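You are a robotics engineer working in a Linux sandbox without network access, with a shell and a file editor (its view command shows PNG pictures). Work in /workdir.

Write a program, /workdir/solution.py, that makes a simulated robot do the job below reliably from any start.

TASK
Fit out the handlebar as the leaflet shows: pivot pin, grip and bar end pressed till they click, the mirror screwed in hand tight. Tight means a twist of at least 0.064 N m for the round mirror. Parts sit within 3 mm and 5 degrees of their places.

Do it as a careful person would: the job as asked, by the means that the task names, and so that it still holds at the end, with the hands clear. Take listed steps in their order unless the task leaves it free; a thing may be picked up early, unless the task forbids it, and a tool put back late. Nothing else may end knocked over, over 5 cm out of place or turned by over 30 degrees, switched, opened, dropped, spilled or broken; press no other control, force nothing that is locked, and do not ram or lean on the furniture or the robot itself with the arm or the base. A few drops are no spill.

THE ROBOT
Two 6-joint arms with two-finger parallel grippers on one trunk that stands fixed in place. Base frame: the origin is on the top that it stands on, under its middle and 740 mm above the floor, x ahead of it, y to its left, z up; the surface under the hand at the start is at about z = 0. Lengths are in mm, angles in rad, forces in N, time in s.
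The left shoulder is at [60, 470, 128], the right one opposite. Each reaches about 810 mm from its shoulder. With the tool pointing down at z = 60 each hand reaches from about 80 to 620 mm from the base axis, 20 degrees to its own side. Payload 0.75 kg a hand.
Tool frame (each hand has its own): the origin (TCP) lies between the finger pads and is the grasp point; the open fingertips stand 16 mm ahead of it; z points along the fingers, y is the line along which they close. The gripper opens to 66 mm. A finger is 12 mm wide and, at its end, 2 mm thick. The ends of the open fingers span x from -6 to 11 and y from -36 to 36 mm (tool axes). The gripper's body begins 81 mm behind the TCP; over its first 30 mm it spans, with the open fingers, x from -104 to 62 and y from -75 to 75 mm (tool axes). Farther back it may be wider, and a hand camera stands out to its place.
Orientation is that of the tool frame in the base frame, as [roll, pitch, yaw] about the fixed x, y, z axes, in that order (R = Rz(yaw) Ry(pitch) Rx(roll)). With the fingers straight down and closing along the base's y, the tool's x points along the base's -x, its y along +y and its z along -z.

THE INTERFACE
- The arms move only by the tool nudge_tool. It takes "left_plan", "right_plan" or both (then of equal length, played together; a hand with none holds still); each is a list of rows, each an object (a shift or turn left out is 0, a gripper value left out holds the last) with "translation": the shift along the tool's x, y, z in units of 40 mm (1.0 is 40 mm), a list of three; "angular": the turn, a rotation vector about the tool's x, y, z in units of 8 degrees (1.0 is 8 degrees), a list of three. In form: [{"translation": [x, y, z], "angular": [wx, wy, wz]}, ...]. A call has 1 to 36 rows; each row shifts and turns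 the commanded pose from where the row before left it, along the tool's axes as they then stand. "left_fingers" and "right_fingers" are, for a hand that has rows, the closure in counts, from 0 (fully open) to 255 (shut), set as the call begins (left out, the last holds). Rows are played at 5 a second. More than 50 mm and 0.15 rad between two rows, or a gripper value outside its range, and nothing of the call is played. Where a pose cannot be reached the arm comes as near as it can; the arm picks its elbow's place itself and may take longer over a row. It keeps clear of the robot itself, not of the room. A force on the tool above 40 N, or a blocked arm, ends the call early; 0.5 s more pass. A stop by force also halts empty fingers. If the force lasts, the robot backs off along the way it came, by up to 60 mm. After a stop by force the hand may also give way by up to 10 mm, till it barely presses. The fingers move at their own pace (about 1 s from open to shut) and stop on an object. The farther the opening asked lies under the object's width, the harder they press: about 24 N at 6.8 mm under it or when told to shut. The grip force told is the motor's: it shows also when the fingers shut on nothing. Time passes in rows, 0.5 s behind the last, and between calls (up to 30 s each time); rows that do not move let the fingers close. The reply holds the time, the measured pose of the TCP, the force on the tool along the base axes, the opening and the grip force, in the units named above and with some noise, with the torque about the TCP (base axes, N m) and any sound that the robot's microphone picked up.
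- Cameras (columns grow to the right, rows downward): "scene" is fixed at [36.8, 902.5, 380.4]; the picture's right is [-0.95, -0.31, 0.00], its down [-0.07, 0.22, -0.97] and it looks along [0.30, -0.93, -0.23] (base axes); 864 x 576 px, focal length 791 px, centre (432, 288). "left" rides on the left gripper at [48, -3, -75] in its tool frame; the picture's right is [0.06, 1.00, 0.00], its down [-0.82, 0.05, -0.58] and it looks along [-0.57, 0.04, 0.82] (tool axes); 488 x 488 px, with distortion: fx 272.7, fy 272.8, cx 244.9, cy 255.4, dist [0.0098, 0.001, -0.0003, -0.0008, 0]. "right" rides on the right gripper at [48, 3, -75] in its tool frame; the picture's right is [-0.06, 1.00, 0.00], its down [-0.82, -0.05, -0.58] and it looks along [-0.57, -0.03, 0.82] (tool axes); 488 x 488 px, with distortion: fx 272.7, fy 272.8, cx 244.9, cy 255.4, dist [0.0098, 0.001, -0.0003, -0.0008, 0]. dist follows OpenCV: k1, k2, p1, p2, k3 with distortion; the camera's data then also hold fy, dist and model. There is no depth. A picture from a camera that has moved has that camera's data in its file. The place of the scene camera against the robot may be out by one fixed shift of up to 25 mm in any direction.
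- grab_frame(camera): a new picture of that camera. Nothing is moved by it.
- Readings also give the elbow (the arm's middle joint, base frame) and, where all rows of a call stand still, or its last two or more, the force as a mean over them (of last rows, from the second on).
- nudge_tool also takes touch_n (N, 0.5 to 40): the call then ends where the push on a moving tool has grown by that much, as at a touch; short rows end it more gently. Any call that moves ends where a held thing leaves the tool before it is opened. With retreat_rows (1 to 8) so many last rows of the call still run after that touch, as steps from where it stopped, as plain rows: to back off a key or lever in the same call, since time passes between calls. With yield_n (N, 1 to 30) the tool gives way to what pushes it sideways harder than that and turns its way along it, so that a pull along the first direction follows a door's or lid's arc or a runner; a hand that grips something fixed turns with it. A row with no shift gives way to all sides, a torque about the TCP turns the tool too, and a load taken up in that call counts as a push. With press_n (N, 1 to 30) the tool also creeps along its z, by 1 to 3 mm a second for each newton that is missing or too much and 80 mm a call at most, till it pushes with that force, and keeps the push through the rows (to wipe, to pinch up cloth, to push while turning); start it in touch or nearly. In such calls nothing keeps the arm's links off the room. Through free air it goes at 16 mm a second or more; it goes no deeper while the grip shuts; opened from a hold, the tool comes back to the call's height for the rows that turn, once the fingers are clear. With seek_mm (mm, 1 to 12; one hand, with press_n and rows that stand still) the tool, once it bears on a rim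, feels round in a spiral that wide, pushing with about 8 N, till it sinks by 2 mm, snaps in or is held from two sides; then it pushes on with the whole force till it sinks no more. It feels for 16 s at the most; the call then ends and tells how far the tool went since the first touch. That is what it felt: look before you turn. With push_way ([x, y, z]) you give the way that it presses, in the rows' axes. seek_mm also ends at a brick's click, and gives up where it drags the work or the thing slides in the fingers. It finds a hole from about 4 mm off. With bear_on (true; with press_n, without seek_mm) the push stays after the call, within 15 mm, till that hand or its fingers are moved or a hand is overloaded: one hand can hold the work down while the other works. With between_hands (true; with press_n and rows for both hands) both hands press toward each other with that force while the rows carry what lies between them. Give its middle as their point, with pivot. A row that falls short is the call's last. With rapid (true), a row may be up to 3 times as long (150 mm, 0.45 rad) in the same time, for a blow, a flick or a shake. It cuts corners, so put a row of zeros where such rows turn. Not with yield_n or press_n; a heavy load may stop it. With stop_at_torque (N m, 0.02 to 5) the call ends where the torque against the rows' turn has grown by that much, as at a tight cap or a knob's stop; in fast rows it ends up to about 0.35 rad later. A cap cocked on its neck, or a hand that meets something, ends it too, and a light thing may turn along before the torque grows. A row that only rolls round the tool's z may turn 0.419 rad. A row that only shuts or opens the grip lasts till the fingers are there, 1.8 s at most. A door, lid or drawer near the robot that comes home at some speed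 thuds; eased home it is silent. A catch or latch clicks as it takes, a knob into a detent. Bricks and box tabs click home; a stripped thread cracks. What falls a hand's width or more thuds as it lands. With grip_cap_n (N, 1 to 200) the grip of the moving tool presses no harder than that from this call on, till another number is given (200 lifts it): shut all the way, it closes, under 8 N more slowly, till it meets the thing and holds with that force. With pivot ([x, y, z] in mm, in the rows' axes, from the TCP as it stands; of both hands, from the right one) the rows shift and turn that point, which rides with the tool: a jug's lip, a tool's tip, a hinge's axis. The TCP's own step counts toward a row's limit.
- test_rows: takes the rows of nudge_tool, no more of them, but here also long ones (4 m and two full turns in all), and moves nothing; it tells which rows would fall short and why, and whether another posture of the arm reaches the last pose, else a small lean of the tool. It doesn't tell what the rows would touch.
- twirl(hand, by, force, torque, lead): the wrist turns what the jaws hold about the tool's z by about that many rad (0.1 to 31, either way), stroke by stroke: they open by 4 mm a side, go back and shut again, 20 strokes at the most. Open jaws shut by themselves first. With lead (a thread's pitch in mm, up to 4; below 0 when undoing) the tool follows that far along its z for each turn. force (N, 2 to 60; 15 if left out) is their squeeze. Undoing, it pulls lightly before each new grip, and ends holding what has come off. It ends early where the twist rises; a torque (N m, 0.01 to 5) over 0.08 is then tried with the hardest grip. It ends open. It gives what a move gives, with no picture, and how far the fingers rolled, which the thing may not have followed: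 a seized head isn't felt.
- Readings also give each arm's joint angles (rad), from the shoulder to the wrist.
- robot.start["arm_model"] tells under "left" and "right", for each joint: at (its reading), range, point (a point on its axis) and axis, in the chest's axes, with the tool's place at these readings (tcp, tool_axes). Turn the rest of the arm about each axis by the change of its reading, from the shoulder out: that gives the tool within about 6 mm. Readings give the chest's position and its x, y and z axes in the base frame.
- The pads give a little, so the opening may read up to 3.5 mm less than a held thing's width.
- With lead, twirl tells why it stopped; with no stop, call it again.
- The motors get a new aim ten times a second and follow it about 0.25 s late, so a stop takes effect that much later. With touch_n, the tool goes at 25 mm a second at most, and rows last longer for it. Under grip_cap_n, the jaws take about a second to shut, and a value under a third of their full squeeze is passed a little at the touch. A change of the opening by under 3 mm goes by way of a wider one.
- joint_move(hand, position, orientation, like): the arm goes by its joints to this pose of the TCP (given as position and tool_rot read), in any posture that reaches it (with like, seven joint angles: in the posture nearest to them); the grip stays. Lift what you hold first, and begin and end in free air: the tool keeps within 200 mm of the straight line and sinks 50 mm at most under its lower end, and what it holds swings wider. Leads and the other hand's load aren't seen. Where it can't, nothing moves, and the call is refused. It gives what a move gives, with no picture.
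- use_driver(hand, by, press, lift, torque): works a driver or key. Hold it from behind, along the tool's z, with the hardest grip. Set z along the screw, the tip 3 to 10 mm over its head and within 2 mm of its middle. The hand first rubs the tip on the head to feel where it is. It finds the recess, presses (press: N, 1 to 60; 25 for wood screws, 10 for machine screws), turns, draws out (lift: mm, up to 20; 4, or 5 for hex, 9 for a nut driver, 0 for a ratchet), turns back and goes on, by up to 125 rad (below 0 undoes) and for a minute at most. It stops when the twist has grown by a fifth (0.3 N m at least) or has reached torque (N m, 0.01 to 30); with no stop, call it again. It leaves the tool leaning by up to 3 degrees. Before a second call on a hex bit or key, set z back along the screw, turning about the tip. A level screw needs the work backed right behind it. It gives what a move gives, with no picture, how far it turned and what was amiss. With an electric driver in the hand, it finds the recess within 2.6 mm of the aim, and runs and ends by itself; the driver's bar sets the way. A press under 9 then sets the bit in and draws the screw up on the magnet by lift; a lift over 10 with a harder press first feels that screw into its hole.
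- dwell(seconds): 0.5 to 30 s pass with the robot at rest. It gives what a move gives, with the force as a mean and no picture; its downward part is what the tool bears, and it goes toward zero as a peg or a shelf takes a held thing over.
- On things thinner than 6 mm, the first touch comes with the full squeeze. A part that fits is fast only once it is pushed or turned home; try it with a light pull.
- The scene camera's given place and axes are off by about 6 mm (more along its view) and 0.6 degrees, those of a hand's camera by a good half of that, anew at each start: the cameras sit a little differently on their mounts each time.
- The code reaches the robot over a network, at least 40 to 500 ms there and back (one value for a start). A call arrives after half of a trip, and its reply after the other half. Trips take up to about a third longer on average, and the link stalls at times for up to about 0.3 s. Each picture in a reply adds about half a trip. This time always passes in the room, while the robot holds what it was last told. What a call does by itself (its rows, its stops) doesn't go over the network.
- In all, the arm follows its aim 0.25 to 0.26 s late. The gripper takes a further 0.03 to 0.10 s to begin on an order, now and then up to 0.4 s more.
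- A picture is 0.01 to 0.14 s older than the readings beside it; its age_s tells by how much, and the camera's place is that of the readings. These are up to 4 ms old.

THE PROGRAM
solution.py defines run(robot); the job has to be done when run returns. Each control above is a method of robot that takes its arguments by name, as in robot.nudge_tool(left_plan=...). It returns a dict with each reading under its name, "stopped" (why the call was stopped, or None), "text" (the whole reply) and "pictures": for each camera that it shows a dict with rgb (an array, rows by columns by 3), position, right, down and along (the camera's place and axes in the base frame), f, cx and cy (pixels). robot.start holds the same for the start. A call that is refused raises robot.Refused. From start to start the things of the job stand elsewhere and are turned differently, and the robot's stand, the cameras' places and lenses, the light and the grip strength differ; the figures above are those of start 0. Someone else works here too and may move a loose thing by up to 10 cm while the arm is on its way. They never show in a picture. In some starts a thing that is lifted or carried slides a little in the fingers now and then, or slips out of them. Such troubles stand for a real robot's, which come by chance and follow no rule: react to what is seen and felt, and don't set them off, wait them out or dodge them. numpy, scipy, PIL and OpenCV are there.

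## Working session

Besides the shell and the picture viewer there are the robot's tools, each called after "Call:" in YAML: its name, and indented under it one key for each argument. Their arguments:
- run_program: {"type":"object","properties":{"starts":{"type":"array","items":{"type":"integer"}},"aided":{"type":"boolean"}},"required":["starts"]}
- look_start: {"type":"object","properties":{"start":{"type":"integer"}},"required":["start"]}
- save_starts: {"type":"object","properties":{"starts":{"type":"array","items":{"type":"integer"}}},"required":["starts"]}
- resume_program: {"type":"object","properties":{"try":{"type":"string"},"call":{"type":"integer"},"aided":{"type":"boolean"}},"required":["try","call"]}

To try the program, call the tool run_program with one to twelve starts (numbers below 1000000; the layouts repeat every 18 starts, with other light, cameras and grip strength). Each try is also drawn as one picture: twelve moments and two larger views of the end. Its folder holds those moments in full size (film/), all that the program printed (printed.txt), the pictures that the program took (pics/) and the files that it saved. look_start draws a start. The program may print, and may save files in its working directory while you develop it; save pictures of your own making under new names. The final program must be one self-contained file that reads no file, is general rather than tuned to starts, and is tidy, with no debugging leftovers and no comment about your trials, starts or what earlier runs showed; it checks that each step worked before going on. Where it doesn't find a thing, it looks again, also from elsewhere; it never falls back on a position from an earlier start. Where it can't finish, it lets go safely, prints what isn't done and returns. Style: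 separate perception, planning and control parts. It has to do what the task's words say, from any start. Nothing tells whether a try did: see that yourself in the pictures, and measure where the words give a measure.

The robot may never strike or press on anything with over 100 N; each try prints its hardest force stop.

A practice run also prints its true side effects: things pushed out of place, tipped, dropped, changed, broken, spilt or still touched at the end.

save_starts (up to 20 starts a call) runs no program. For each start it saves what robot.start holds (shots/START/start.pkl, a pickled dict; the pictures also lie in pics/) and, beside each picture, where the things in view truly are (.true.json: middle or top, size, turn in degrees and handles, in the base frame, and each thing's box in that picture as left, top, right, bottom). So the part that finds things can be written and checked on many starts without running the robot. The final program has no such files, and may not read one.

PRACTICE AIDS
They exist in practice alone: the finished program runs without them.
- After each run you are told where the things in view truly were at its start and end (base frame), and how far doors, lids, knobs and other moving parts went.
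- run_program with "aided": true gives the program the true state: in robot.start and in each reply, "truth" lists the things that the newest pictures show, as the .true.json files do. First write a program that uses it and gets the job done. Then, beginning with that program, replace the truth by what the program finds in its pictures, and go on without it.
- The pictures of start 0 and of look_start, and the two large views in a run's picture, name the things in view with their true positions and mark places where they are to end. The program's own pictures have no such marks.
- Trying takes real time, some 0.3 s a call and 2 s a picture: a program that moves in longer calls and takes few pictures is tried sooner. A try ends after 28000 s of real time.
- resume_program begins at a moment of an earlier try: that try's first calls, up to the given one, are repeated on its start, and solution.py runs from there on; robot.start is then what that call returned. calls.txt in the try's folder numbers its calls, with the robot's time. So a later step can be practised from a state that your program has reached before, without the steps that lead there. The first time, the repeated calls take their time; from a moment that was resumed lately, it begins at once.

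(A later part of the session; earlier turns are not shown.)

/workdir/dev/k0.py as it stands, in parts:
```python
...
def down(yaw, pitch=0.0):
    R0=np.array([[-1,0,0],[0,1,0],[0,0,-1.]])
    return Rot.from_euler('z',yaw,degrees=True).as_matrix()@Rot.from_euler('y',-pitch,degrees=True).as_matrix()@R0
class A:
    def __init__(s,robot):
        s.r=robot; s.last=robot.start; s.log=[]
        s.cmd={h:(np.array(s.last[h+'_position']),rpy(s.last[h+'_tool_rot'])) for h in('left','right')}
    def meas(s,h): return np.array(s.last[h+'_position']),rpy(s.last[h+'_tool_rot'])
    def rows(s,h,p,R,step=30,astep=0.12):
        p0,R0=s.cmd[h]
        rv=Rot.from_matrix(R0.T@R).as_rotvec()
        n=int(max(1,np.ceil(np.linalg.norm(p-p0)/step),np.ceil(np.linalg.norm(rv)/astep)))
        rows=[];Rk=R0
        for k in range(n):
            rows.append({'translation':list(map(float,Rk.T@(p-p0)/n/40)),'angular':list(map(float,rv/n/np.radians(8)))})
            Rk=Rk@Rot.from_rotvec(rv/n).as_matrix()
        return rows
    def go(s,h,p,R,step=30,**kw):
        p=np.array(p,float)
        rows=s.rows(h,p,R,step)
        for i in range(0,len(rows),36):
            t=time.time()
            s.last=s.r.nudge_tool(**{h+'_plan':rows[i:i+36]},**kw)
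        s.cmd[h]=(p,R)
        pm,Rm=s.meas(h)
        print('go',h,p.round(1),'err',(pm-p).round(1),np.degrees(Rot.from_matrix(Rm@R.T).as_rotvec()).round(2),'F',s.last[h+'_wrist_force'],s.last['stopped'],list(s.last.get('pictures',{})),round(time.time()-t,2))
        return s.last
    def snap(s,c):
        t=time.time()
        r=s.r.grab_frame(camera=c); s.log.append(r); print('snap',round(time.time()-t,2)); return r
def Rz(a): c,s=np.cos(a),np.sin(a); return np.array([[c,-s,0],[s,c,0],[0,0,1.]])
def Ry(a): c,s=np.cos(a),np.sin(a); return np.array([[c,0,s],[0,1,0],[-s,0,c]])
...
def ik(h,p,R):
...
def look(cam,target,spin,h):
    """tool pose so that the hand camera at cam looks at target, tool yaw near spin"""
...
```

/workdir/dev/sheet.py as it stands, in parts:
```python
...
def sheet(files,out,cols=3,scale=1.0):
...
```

View /tmp/s.png

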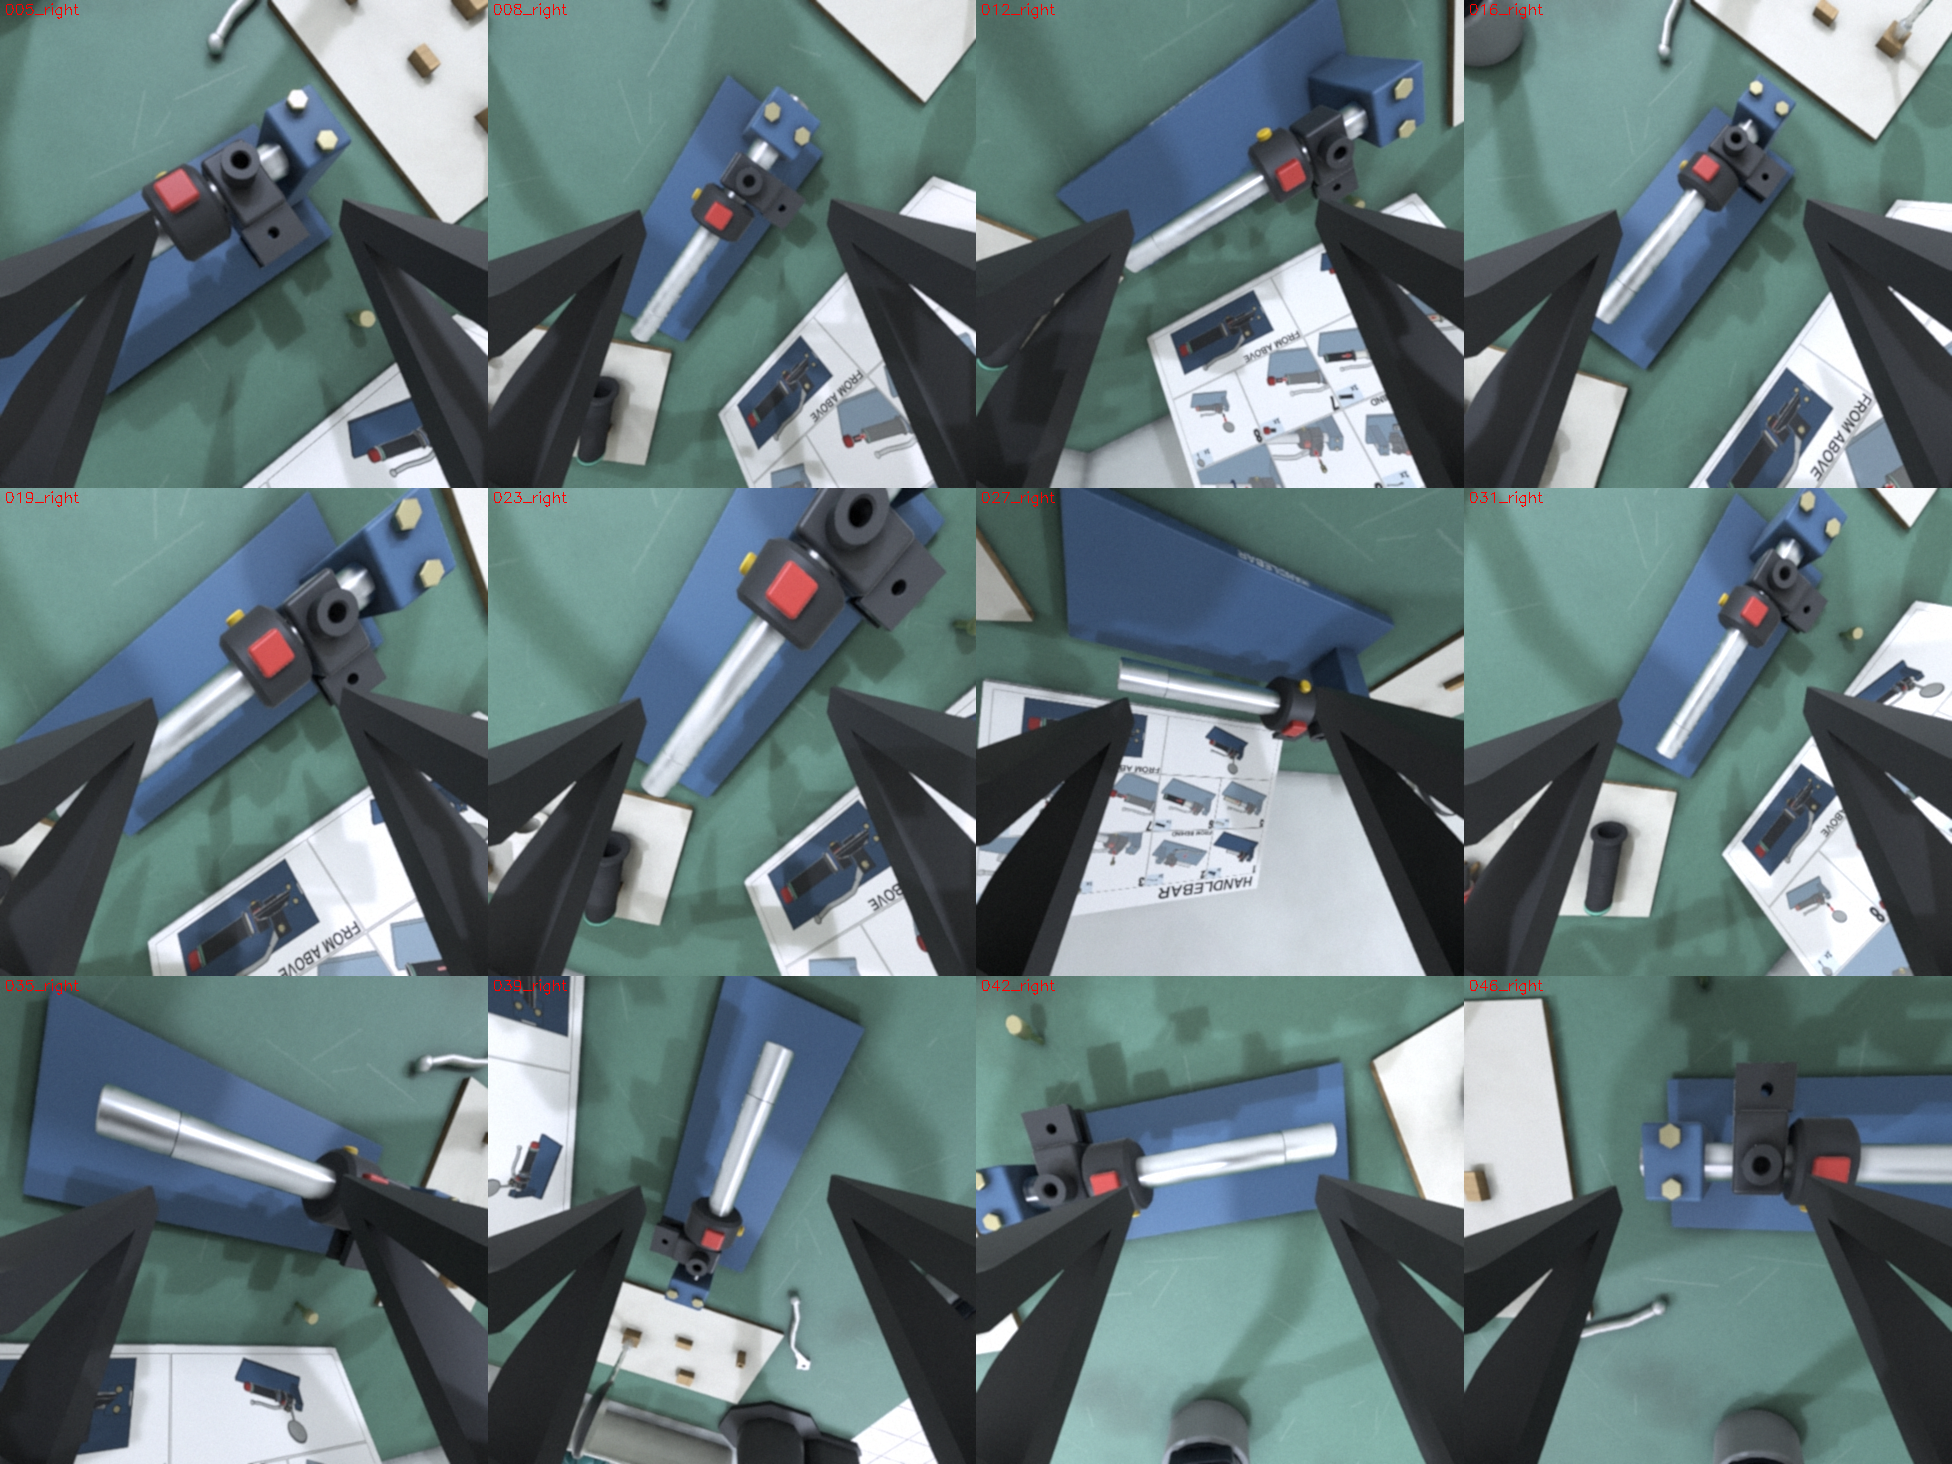

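```bash
cd /workdir; cat > /tmp/t.py <<'EOF'
import sys; sys.path.insert(0,'dev')
from k0 import *
import json,cv2
from scipy.optimize import least_squares
np.set_printoptions(suppress=True,linewidth=200,precision=1)
# A(-140,-60) B(-140,60) C(140,60) D(140,-60)
obs={16:dict(A=(256,108),B=(331,175),C=(183,367),b1=(293,88),b2=(319,107),boss=(273,138),pin=(301,176),red=(243,167),end=(141,318)),
8:dict(A=(240,75),B=(334,153),C=(195,340),b1=(283,112),b2=(314,136),boss=(261,181),pin=(294,208),red=(230,215),end=(152,336),yel=(209,194)),
31:dict(D=(154,257),C=(224,290),b1=(339,9),b2=(369,39),boss=(320,85),pin=(342,120),red=(290,123),end=(202,265),yel=(259,111)),
39:dict(D=(375,51),A=(250,295),b2=(184,318),b1=(209,327),boss=(208,291),pin=(177,265),red=(224,263),end=(291,70),yel=(252,257)),
42:dict(C=(364,87),b1=(16,246),boss=(75,214),pin=(74,152),red=(128,207),end=(358,164)),
12:dict(D=(81,193),b1=(428,88),b2=(432,129),boss=(364,153),pin=(361,187),red=(315,175),yel=(288,133),end=(157,262)),
5:dict(B=(330,237),b1=(297,99),b2=(327,140),boss=(240,159),pin=(273,232),red=(175,191)),
46:dict(B=(208,103),A=(208,251),b1=(205,159),b2=(207,213),boss=(297,189),pin=(303,112),red=(367,193))}
names=['b1','b2','boss','pin','red','end','yel']
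X0=np.array([[-120,-12,113],[-120,12,113],[-70,0,113],[-70,40,100],[-35,0,110],[110,0,85],[-35,-25,85.]])
cams={k:json.load(open(f'runs/004_start10/pics/{k:03d}_right.json')) for k in obs}
Rs=Rz(-np.pi/2);c=np.array([328,-48,0])
def f(x):
    P=dict(zip(names,x[:21].reshape(-1,3)));h=x[21]
    P.update(A=[-140,-60,h],B=[-140,60,h],C=[140,60,h],D=[140,-60,h]); r=[(P['b1'][2]+P['b2'][2]-226)*5]
    for i,(k,o) in enumerate(obs.items()):
        C=cams[k];d=x[22+6*i:28+6*i]
        R=Rot.from_rotvec(np.radians(d[3:])).as_matrix()@np.c_[C['right'],C['down'],C['along']];p=C['position']+d[:3]
        r+=list(d[:3]/10)+list(d[3:]/4)
        for n,uv in o.items():
            v=R.T@(Rs@P[n]+c-p);u=v[:2]/v[2];u=u*(1+C['dist'][0]*(u@u))
            r+=list(u*C['f']+[C['cx'],C['cy']]-uv)
    return np.array(r)
s=least_squares(f,np.r_[X0.ravel(),14,np.zeros(48)],loss='soft_l1')
print(dict(zip(names,s.x[:21].reshape(-1,3))),s.x[21],np.std(s.fun));print(s.x[22:].reshape(-1,6))
ims=[cv2.imread(f'runs/004_start10/pics/{k}.png') for k in ('023_right','019_right','042_right','035_right')]
sys.path.insert(0,'dev');from sheet import sheet
g=lambda im:(255*(im/255.)**.6).astype('uint8')
sheet([g(ims[0][:240,230:470]),g(ims[1][:240,210:450]),g(ims[2][90:330,:240]),g(cv2.imread('runs/002_start0/pics/016_right.png')[:240,248:])],'/tmp/s.png',2,3)
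EOF
python3 /tmp/t.py
```

```text
{'b1': array([-119.2,  -16. ,  112.1]), 'b2': array([-118.6,   10. ,  113.9]), 'boss': array([-74.3,  -2.9, 116.1]), 'pin': array([-72.5,  33.1, 100. ]), 'red': array([-41.6,  -6. , 114.6]), 'end': array([99.7, -0.8, 91.8]), 'yel': array([-41.7, -28.4,  86.3])} 13.170710864238037 5.947499489147951
[[ -9.    4.3   1.3  -0.6  -0.9  -0.8]
 [-11.3   3.4  -2.    0.5  -2.   -1. ]
 [ -0.9   5.3   1.9   0.1   0.3  -1.2]
 [ -5.2   2.4  -0.3   0.8  -1.3  -0.3]
 [ -4.2   6.2   1.7   0.4  -0.9   0.4]
 [ -8.8   4.8  -1.1   0.3  -1.9  -0.7]
 [-13.    3.7  -3.4   0.5  -2.2  -0.9]
 [-13.5   0.4   0.6   2.2  -3.2   0.3]]
```

View /tmp/s.png

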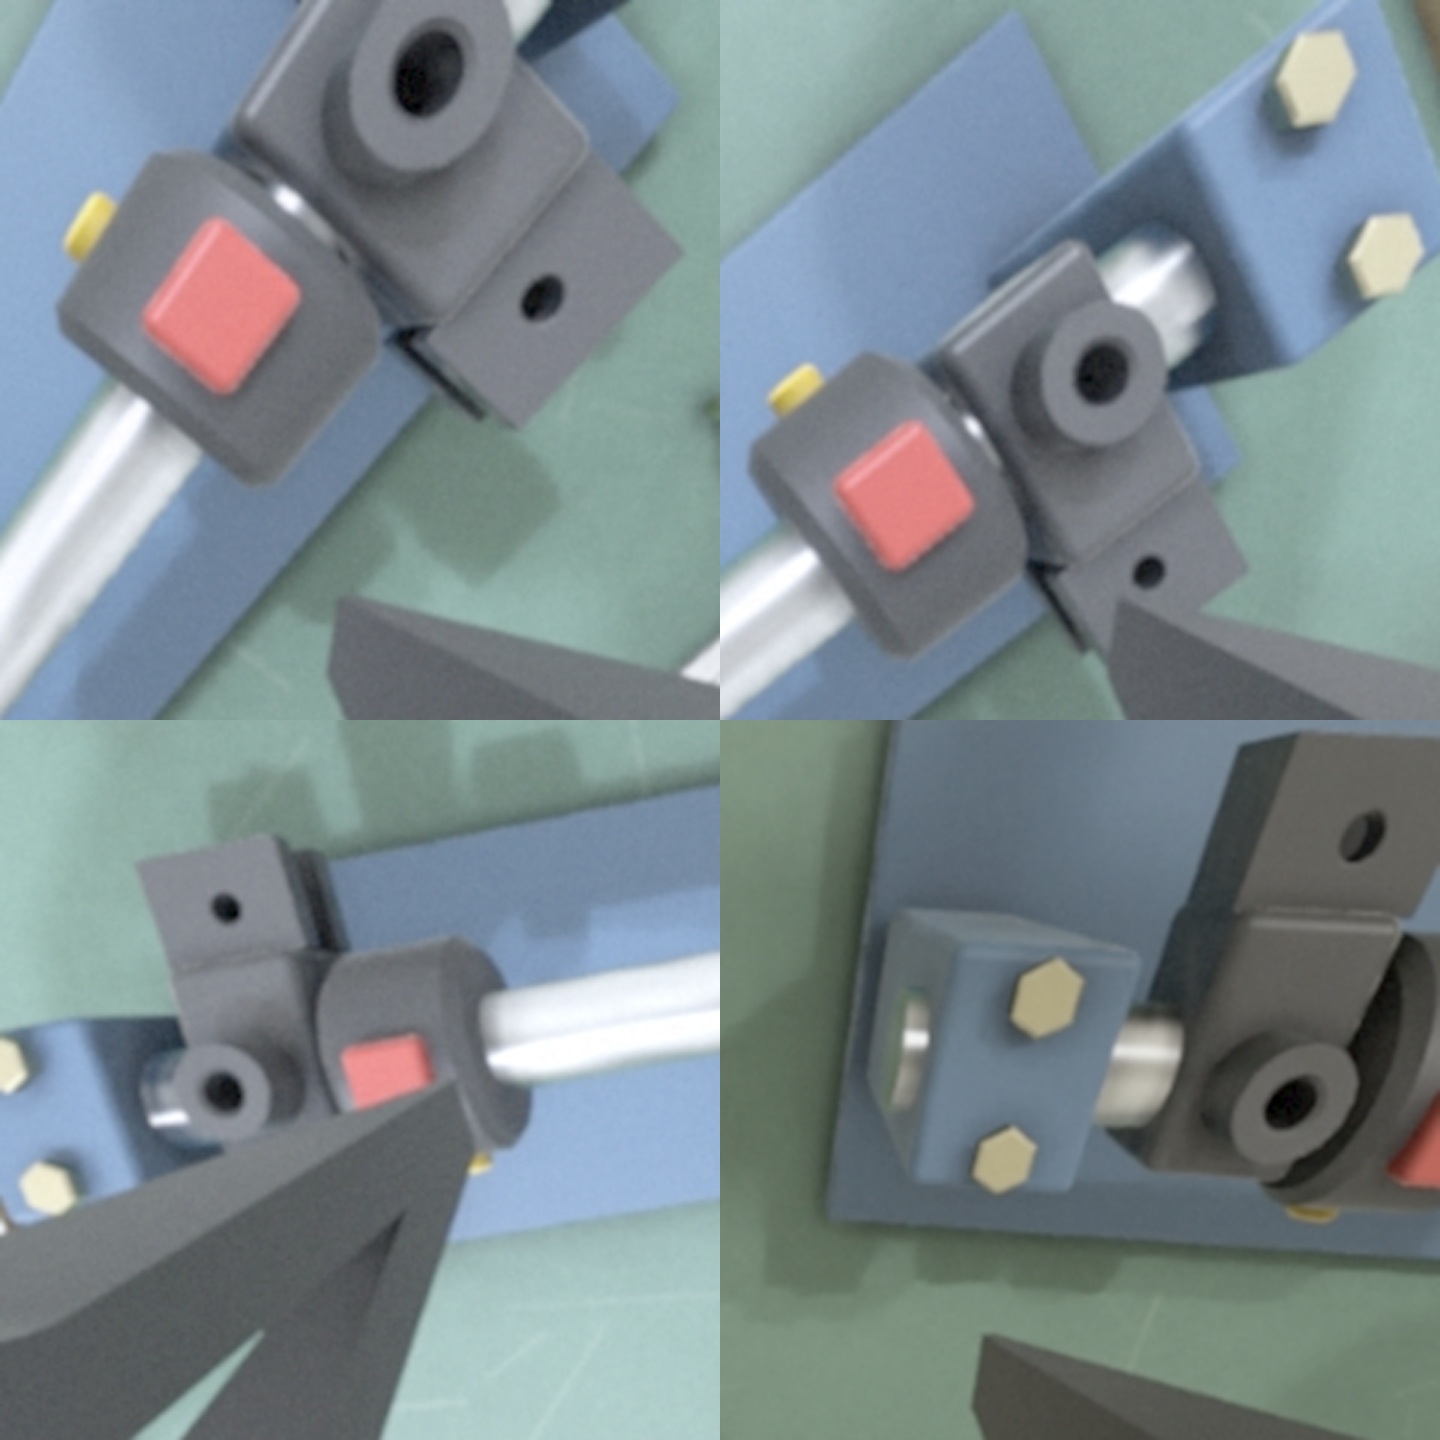

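```bash
cd /workdir; sed -i "s/        print('go',h/        if s.verbose: print('go',h/; s/; print('snap',round(time.time()-t,2))//; s/^class A:/class A:\n    verbose=False/" dev/base0.py;  cat dev/base0.py dev/kin0.py > dev/k0.py; cat dev/k0.py > solution.py; cat >> solution.py <<'EOF'
def run(robot):
    a=A(robot); shots=[]
    T={t['name']:t for t in robot.start['truth']}
    st=T['handlebar stub']; c=np.array(st['centre']); c[2]=0; Rs=Rz(np.radians(st['yaw']))
    def rep(r,tag):
        t=[t for t in r['truth'] if t['name']=='handlebar stub']
        print(tag,r['right_position'],r['right_wrist_force'],r['right_gripper_width'],r['right_finger_force'],r['stopped'],[(x['centre'],x['yaw'],x['tilt']) for x in t])
    a.go('right',[330,-200,260],down(0))
    a.go('right',[335,-90,160],down(90)); a.snap('right')
    a.go('right',[335,-90,95],down(90),step=15); a.snap('right')
    rep(a.go('right',[335,-90,95],down(90),right_fingers=255),'shut')
    rep(a.go('right',[335,-90,95],down(90)),'shut'); a.snap('right')
    for k in range(1,9):
        r=a.go('right',[335-4*k,-90,95],down(90),step=2); rep(r,'side')
        if r['stopped']: break
    a.snap('right')
    for k in range(1,9):
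        p=a.cmd['right'][0]
        r=a.go('right',p+[0,-5,0],down(90),step=2.5); rep(r,'along')
        if r['stopped']: break
    a.snap('right')
    for k in range(1,7):
        p=a.cmd['right'][0]
        r=a.go('right',p+[0,0,6],down(90),step=3); rep(r,'up')
        if r['stopped']: break
    a.snap('right')
    p=a.cmd['right'][0].copy(); p[2]=95
    a.go('right',p,down(90),step=5)
    a.go('right',p,down(90),right_fingers=0);a.go('right',p,down(90))
    a.go('right',p+[0,0,120],down(90))
EOF
```

```text
(no output)
```

Call:
run_program:
  starts: [10]
  aided: true

```text
start 10: the program ran to its end; ended at 51 s after 37 calls; force stops 1, the hardest at 42 N; side effects: none; picture: runs/005_start10/film.png
truly, at the start (base frame, mm): handlebar stub middle [328.0, -48.0, 57.0], turned -90.0 degrees; brake lever middle [141.0, 172.0, 6.0], turned -70.0 degrees; blue thrust ring middle [181.0, -341.0, 30.0], turned -35.0 degrees; throttle tube middle [271.0, -372.0, 31.0], turned -53.0 degrees; pivot pin middle [453.0, 64.0, 17.0], turned 176.0 degrees; hand grip middle [351.0, -343.0, 35.0], turned 118.0 degrees; red bar end middle [215.0, -437.0, 29.0], turned 110.0 degrees; round mirror middle [387.0, 296.0, 95.0], turned -89.0 degrees; lever board middle [301.0, 294.0, 17.0], turned -89.0 degrees; grip board middle [290.0, -365.0, 12.0], turned -70.0 degrees; teal t-shirt middle [213.0, 732.0, 40.0], its own corners (two of the hem, then the upper outer ends) [[278.0, 752.0, 6.0], [266.0, 762.0, 6.0], [298.0, 727.0, 5.0], [249.0, 847.0, 44.0]], the middle of its top edge [165.0, 764.0, 80.0], 12% lying open; washing basket middle [343.0, 734.0, 43.0], turned -90.0 degrees; teal t-shirt middle [465.0, 742.0, 38.0], its own corners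 (two of the hem, then the upper outer ends) [[337.0, 791.0, 6.0], [407.0, 634.0, 6.0], [484.0, 661.0, 18.0], [428.0, 795.0, 5.0]], the middle of its top edge [508.0, 660.0, 8.0], 13% lying open
truly, at the end (base frame, mm): handlebar stub middle [307.0, -69.0, 57.0], turned -97.0 degrees; brake lever middle [141.0, 172.0, 6.0], turned -70.0 degrees; blue thrust ring middle [181.0, -341.0, 30.0], turned -35.0 degrees; throttle tube middle [271.0, -372.0, 31.0], turned -53.0 degrees; pivot pin middle [453.0, 64.0, 17.0], turned 176.0 degrees; hand grip middle [351.0, -343.0, 35.0], turned 118.0 degrees; red bar end middle [215.0, -437.0, 29.0], turned 110.0 degrees; round mirror middle [387.0, 296.0, 95.0], turned -89.0 degrees; grip board middle [290.0, -365.0, 12.0], turned -70.0 degrees; handlebar leaflet middle [601.0, -67.0, 133.0], turned -91.0 degrees; lever board middle [301.0, 294.0, 17.0], turned -89.0 degrees; teal t-shirt middle [213.0, 732.0, 40.0], its own corners (two of the hem, then the upper outer ends) [[278.0, 752.0, 6.0], [266.0, 762.0, 6.0], [298.0, 727.0, 5.0], [249.0, 847.0, 44.0]], the middle of its top edge [165.0, 764.0, 80.0], 12% lying open; washing basket middle [343.0, 734.0, 43.0], turned -90.0 degrees; teal t-shirt middle [465.0, 742.0, 38.0], its own corners (two of the hem, then the upper outer ends) [[337.0, 791.0, 6.0], [407.0, 634.0, 6.0], [484.0, 661.0, 18.0], [428.0, 795.0, 5.0]], the middle of its top edge [508.0, 660.0, 8.0], 13% lying open
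shut [329.7, -87.5, 95.5] [-6.6, -2.9, 4.9] 21.8 33.2 None [([328.0, -48.0, 57.0], -90.0, 0)]
shut [329.7, -87.5, 95.5] [-6.2, -3.2, 4.2] 21.8 33.4 None [([328.0, -48.0, 57.0], -90.0, 0)]
side [329.7, -87.6, 95.4] [1.2, 5.2, 11.6] 21.8 33.0 None [([328.0, -48.0, 57.0], -90.0, 0)]
side [329.7, -87.6, 95.3] [4.2, 6.5, 9.9] 21.8 33.3 None [([328.0, -48.0, 57.0], -90.0, 0)]
side [329.6, -87.7, 95.2] [10.6, 11.1, 8.7] 21.8 33.1 None [([328.0, -48.0, 57.0], -90.0, 0)]
side [329.5, -87.9, 95.1] [15.1, 13.8, 7.3] 21.8 32.8 None [([328.0, -48.0, 57.0], -90.0, 0)]
side [329.5, -87.9, 95.0] [17.7, 17.0, 5.8] 21.8 32.9 None [([328.0, -48.0, 57.0], -90.0, 0)]
side [329.6, -87.9, 94.7] [21.8, 19.8, 1.3] 21.8 33.3 None [([328.0, -48.0, 57.0], -90.0, 0)]
side [327.9, -88.7, 94.8] [24.8, 19.8, 3.9] 21.8 33.3 None [([327.0, -49.0, 57.0], -91.0, 0)]
side [325.8, -89.6, 94.9] [26.0, 20.9, 3.3] 21.8 33.0 None [([325.0, -49.0, 57.0], -91.0, 0)]
along [322.9, -91.6, 94.5] [25.6, 24.1, 3.6] 21.8 33.0 None [([323.0, -51.0, 57.0], -92.0, 0)]
along [320.1, -94.0, 94.7] [23.0, 25.2, 2.5] 21.8 33.1 None [([320.0, -53.0, 57.0], -93.0, 0)]
along [317.3, -97.1, 94.7] [23.2, 26.1, 1.5] 21.8 32.7 None [([318.0, -55.0, 57.0], -94.0, 0)]
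along [315.6, -100.9, 94.5] [22.6, 27.8, 2.4] 22.2 32.9 None [([317.0, -56.0, 57.0], -94.0, 0)]
along [314.2, -104.9, 94.2] [21.7, 29.2, 1.9] 21.8 32.7 None [([316.0, -57.0, 57.0], -94.0, 0)]
along [312.9, -109.0, 94.1] [20.5, 28.9, 1.6] 22.2 32.2 None [([315.0, -58.0, 57.0], -95.0, 0)]
along [311.9, -113.7, 93.8] [20.7, 29.3, 1.0] 21.8 32.9 None [([315.0, -59.0, 57.0], -95.0, 0)]
along [311.0, -118.3, 93.7] [19.2, 29.6, 1.1] 22.2 32.8 None [([314.0, -59.0, 57.0], -95.0, 0)]
up [310.6, -120.0, 93.9] [15.6, 20.5, -4.7] 22.2 32.9 None [([314.0, -60.0, 57.0], -95.0, 0)]
up [307.9, -123.3, 94.8] [13.2, 17.2, -10.6] 22.2 32.8 None [([312.0, -62.0, 57.0], -96.0, 0)]
up [305.5, -125.9, 95.7] [9.5, 13.9, -16.4] 22.2 33.3 None [([310.0, -65.0, 57.0], -96.0, 0)]
up [303.0, -129.0, 96.9] [4.8, 8.6, -22.0] 22.6 32.7 None [([308.0, -67.0, 57.0], -96.0, 0)]
up [302.1, -130.4, 99.6] [1.9, 7.3, -22.3] 22.6 32.9 None [([307.0, -69.0, 57.0], -97.0, 0)]
up [302.4, -131.0, 115.6] [-1.7, -1.9, -1.0] 0.0 25.5 stopped in row 2 (right hand): the held thing left the tool; the commanded pose is now the measured one [([307.0, -69.0, 57.0], -97.0, 0)]
```

```bash
cd /workdir
cat dev/k0.py > solution.py; cat >> solution.py <<'EOF'
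def run(robot):
    a=A(robot); shots=[]
    T={t['name']:t for t in robot.start['truth']}
    st=T['handlebar stub']; c=np.array(st['centre']); c[2]=0; Rs=Rz(np.radians(st['yaw']))
    rng=np.random.default_rng(1)
    def shot(h,tag):
        r=a.go(h,*a.cmd[h]); s=a.snap(h); shots.append((tag,h,{k:v for k,v in r.items() if k!='pictures'},s['pictures'][h],s['truth']))
    def views(h,tag,tg,n,dr,elr,zmin,azr=(0,360),up=0):
        k=0
        for tries in range(20000):
            if k>=n: break
            az=np.radians(rng.uniform(*azr)); el=np.radians(rng.uniform(*elr)); d=rng.uniform(*dr)
            cam=tg+d*np.array([np.cos(az)*np.cos(el),np.sin(az)*np.cos(el),np.sin(el)])
            p,R=look(cam,tg,rng.uniform(-180,180),h)
            R=R@Ry(np.radians(-18)); p=cam-R@[48,0,-75]
            q=ik(h,p,R)
            if q is None or q[2]<0.4 or q[2]>2.6 or q[1]>1.1 or not .4<q[4]<2.1 or abs(q[3])>1.3 or abs(q[5])>2.2 or p[2]<zmin or p[0]>450 or np.hypot(*p[:2])<170 or R[2,2]>-.45: continue
            body=p[:,None]+R@np.array([[x,y,-81] for x in(-104,62) for y in(-75,75)]+[[0,40,16],[0,-40,16]]).T
            if body[2,:4].min()<max(zmin,135) or body[2].min()<zmin-20: continue
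            if h=='left' and min(np.hypot(*(body[:2].T-T['round mirror']['centre'][:2]).T).min(),np.hypot(*(p[:2]-T['round mirror']['centre'][:2])))<120 and p[2]<200: continue
            q0=ik(h,*a.cmd[h])
            if abs(q0[5]-q[5])>2.0: continue
            if up: a.go(h,a.cmd[h][0]+[0,0,up],a.cmd[h][1]); a.go(h,p+[0,0,up],R)
            a.go(h,p,R); shot(h,tag); k+=1
    C=lambda n:np.array(T[n]['centre'])
    for h,sg in(('right',1),('left',-1)):
        p=np.array([400,-430*sg,300.]); a.go(h,p,down(0,35))
        for f in(0,60,120,180,255):
            a.go(h,p,down(0,35),**{h+'_fingers':f}); a.go(h,p,down(0,35)); shot(h,'fingers')
        a.go(h,p,down(0,35),**{h+'_fingers':0})
    h='right'
    for n in('blue thrust ring','throttle tube','hand grip','red bar end'):
        views(h,n,C(n),5,(130,170),(35,90),85)
    views(h,'board',C('grip board'),4,(280,340),(60,90),150)
    a.go(h,[330,-330,280],down(0))
    h='left'
    a.go(h,[230,200,260],down(0))
    views(h,'slot',c+Rs@[-70,35,90],6,(130,170),(15,45),125,azr=(90,170),up=50)
    a.go(h,[230,200,200],down(0))
    views(h,'brake lever',C('brake lever'),8,(140,180),(35,90),70)
    views(h,'pivot pin',C('pivot pin'),3,(120,170),(35,90),70,azr=(150,230))
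    a.go(h,[230,200,260],down(0))
    views(h,'round mirror',C('round mirror'),6,(220,260),(20,60),215)
    views(h,'board',C('lever board'),3,(300,340),(60,90),215)
    pickle.dump(shots,open('log.pkl','wb'))
EOF
```

```text
(no output)
```

Call:
run_program:
  starts: [0]
  aided: true

```text
start 0: the program ran to its end; ended at 230 s after 210 calls; force stops 0; side effects: none; picture: runs/006_start0/film.png
truly, at the start (base frame, mm): handlebar stub middle [308.0, -34.0, 57.0], turned 89.0 degrees; brake lever middle [171.0, 174.0, 6.0], turned 118.0 degrees; blue thrust ring middle [230.0, -299.0, 30.0], turned -61.0 degrees; throttle tube middle [297.0, -367.0, 31.0], turned -80.0 degrees; pivot pin middle [323.0, 168.0, 17.0], turned 3.0 degrees; hand grip middle [381.0, -376.0, 35.0], turned 91.0 degrees; red bar end middle [217.0, -400.0, 29.0], turned 83.0 degrees; round mirror middle [384.0, 302.0, 95.0], turned -77.0 degrees; grip board middle [317.0, -370.0, 12.0], turned -97.0 degrees; lever board middle [300.0, 283.0, 17.0], turned -77.0 degrees; teal t-shirt middle [465.0, 742.0, 38.0], its own corners (two of the hem, then the upper outer ends) [[337.0, 791.0, 6.0], [407.0, 634.0, 6.0], [484.0, 661.0, 18.0], [428.0, 795.0, 5.0]], the middle of its top edge [508.0, 660.0, 8.0], 13% lying open; washing basket middle [343.0, 734.0, 43.0], turned -90.0 degrees; teal t-shirt middle [213.0, 732.0, 40.0], its own corners (two of the hem, then the upper outer ends) [[278.0, 752.0, 6.0], [266.0, 762.0, 6.0], [298.0, 727.0, 5.0], [249.0, 847.0, 44.0]], the middle of its top edge [165.0, 764.0, 80.0], 12% lying open
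truly, at the end (base frame, mm): handlebar stub middle [308.0, -34.0, 57.0], turned 89.0 degrees; brake lever middle [171.0, 174.0, 6.0], turned 118.0 degrees; blue thrust ring middle [230.0, -299.0, 30.0], turned -61.0 degrees; throttle tube middle [297.0, -367.0, 31.0], turned -80.0 degrees; pivot pin middle [323.0, 168.0, 17.0], turned 3.0 degrees; hand grip middle [381.0, -376.0, 35.0], turned 91.0 degrees; round mirror middle [384.0, 302.0, 95.0], turned -77.0 degrees; lever board middle [300.0, 283.0, 17.0], turned -77.0 degrees; grip board middle [317.0, -370.0, 12.0], turned -97.0 degrees; handlebar leaflet middle [589.0, -6.0, 133.0], turned -89.0 degrees
```

```bash
cd /workdir; python3 -c "
import pickle,cv2,sys,numpy as np
sys.path.insert(0,'dev');from sheet import sheet
S=pickle.load(open('runs/006_start0/log.pkl','rb'))
print([(i,s[0][:8]) for i,s in enumerate(S) if i==0 or S[i-1][0]!=s[0]])
def im(i,box=(0,0,488,488)):
    x=S[i][3]['rgb'][box[1]:box[3],box[0]:box[2],::-1]; x=(255*(x/255.)**.8).astype('uint8'); cv2.putText(x,str(i),(4,14),0,.5,(0,0,255)); return x
sheet([im(i,(80,20,420,300)) for i in (11,13,14,15,17,19,20,22,24,25,27,29,34,35,36,37,38,39,40,42,44,46,48,49,50)],'/tmp/s.png',5,1.15)
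"
```

```text
[(0, 'fingers'), (10, 'blue thr'), (15, 'throttle'), (20, 'hand gri'), (25, 'red bar '), (30, 'board'), (34, 'slot'), (40, 'brake le'), (48, 'pivot pi'), (51, 'round mi'), (57, 'board')]
```

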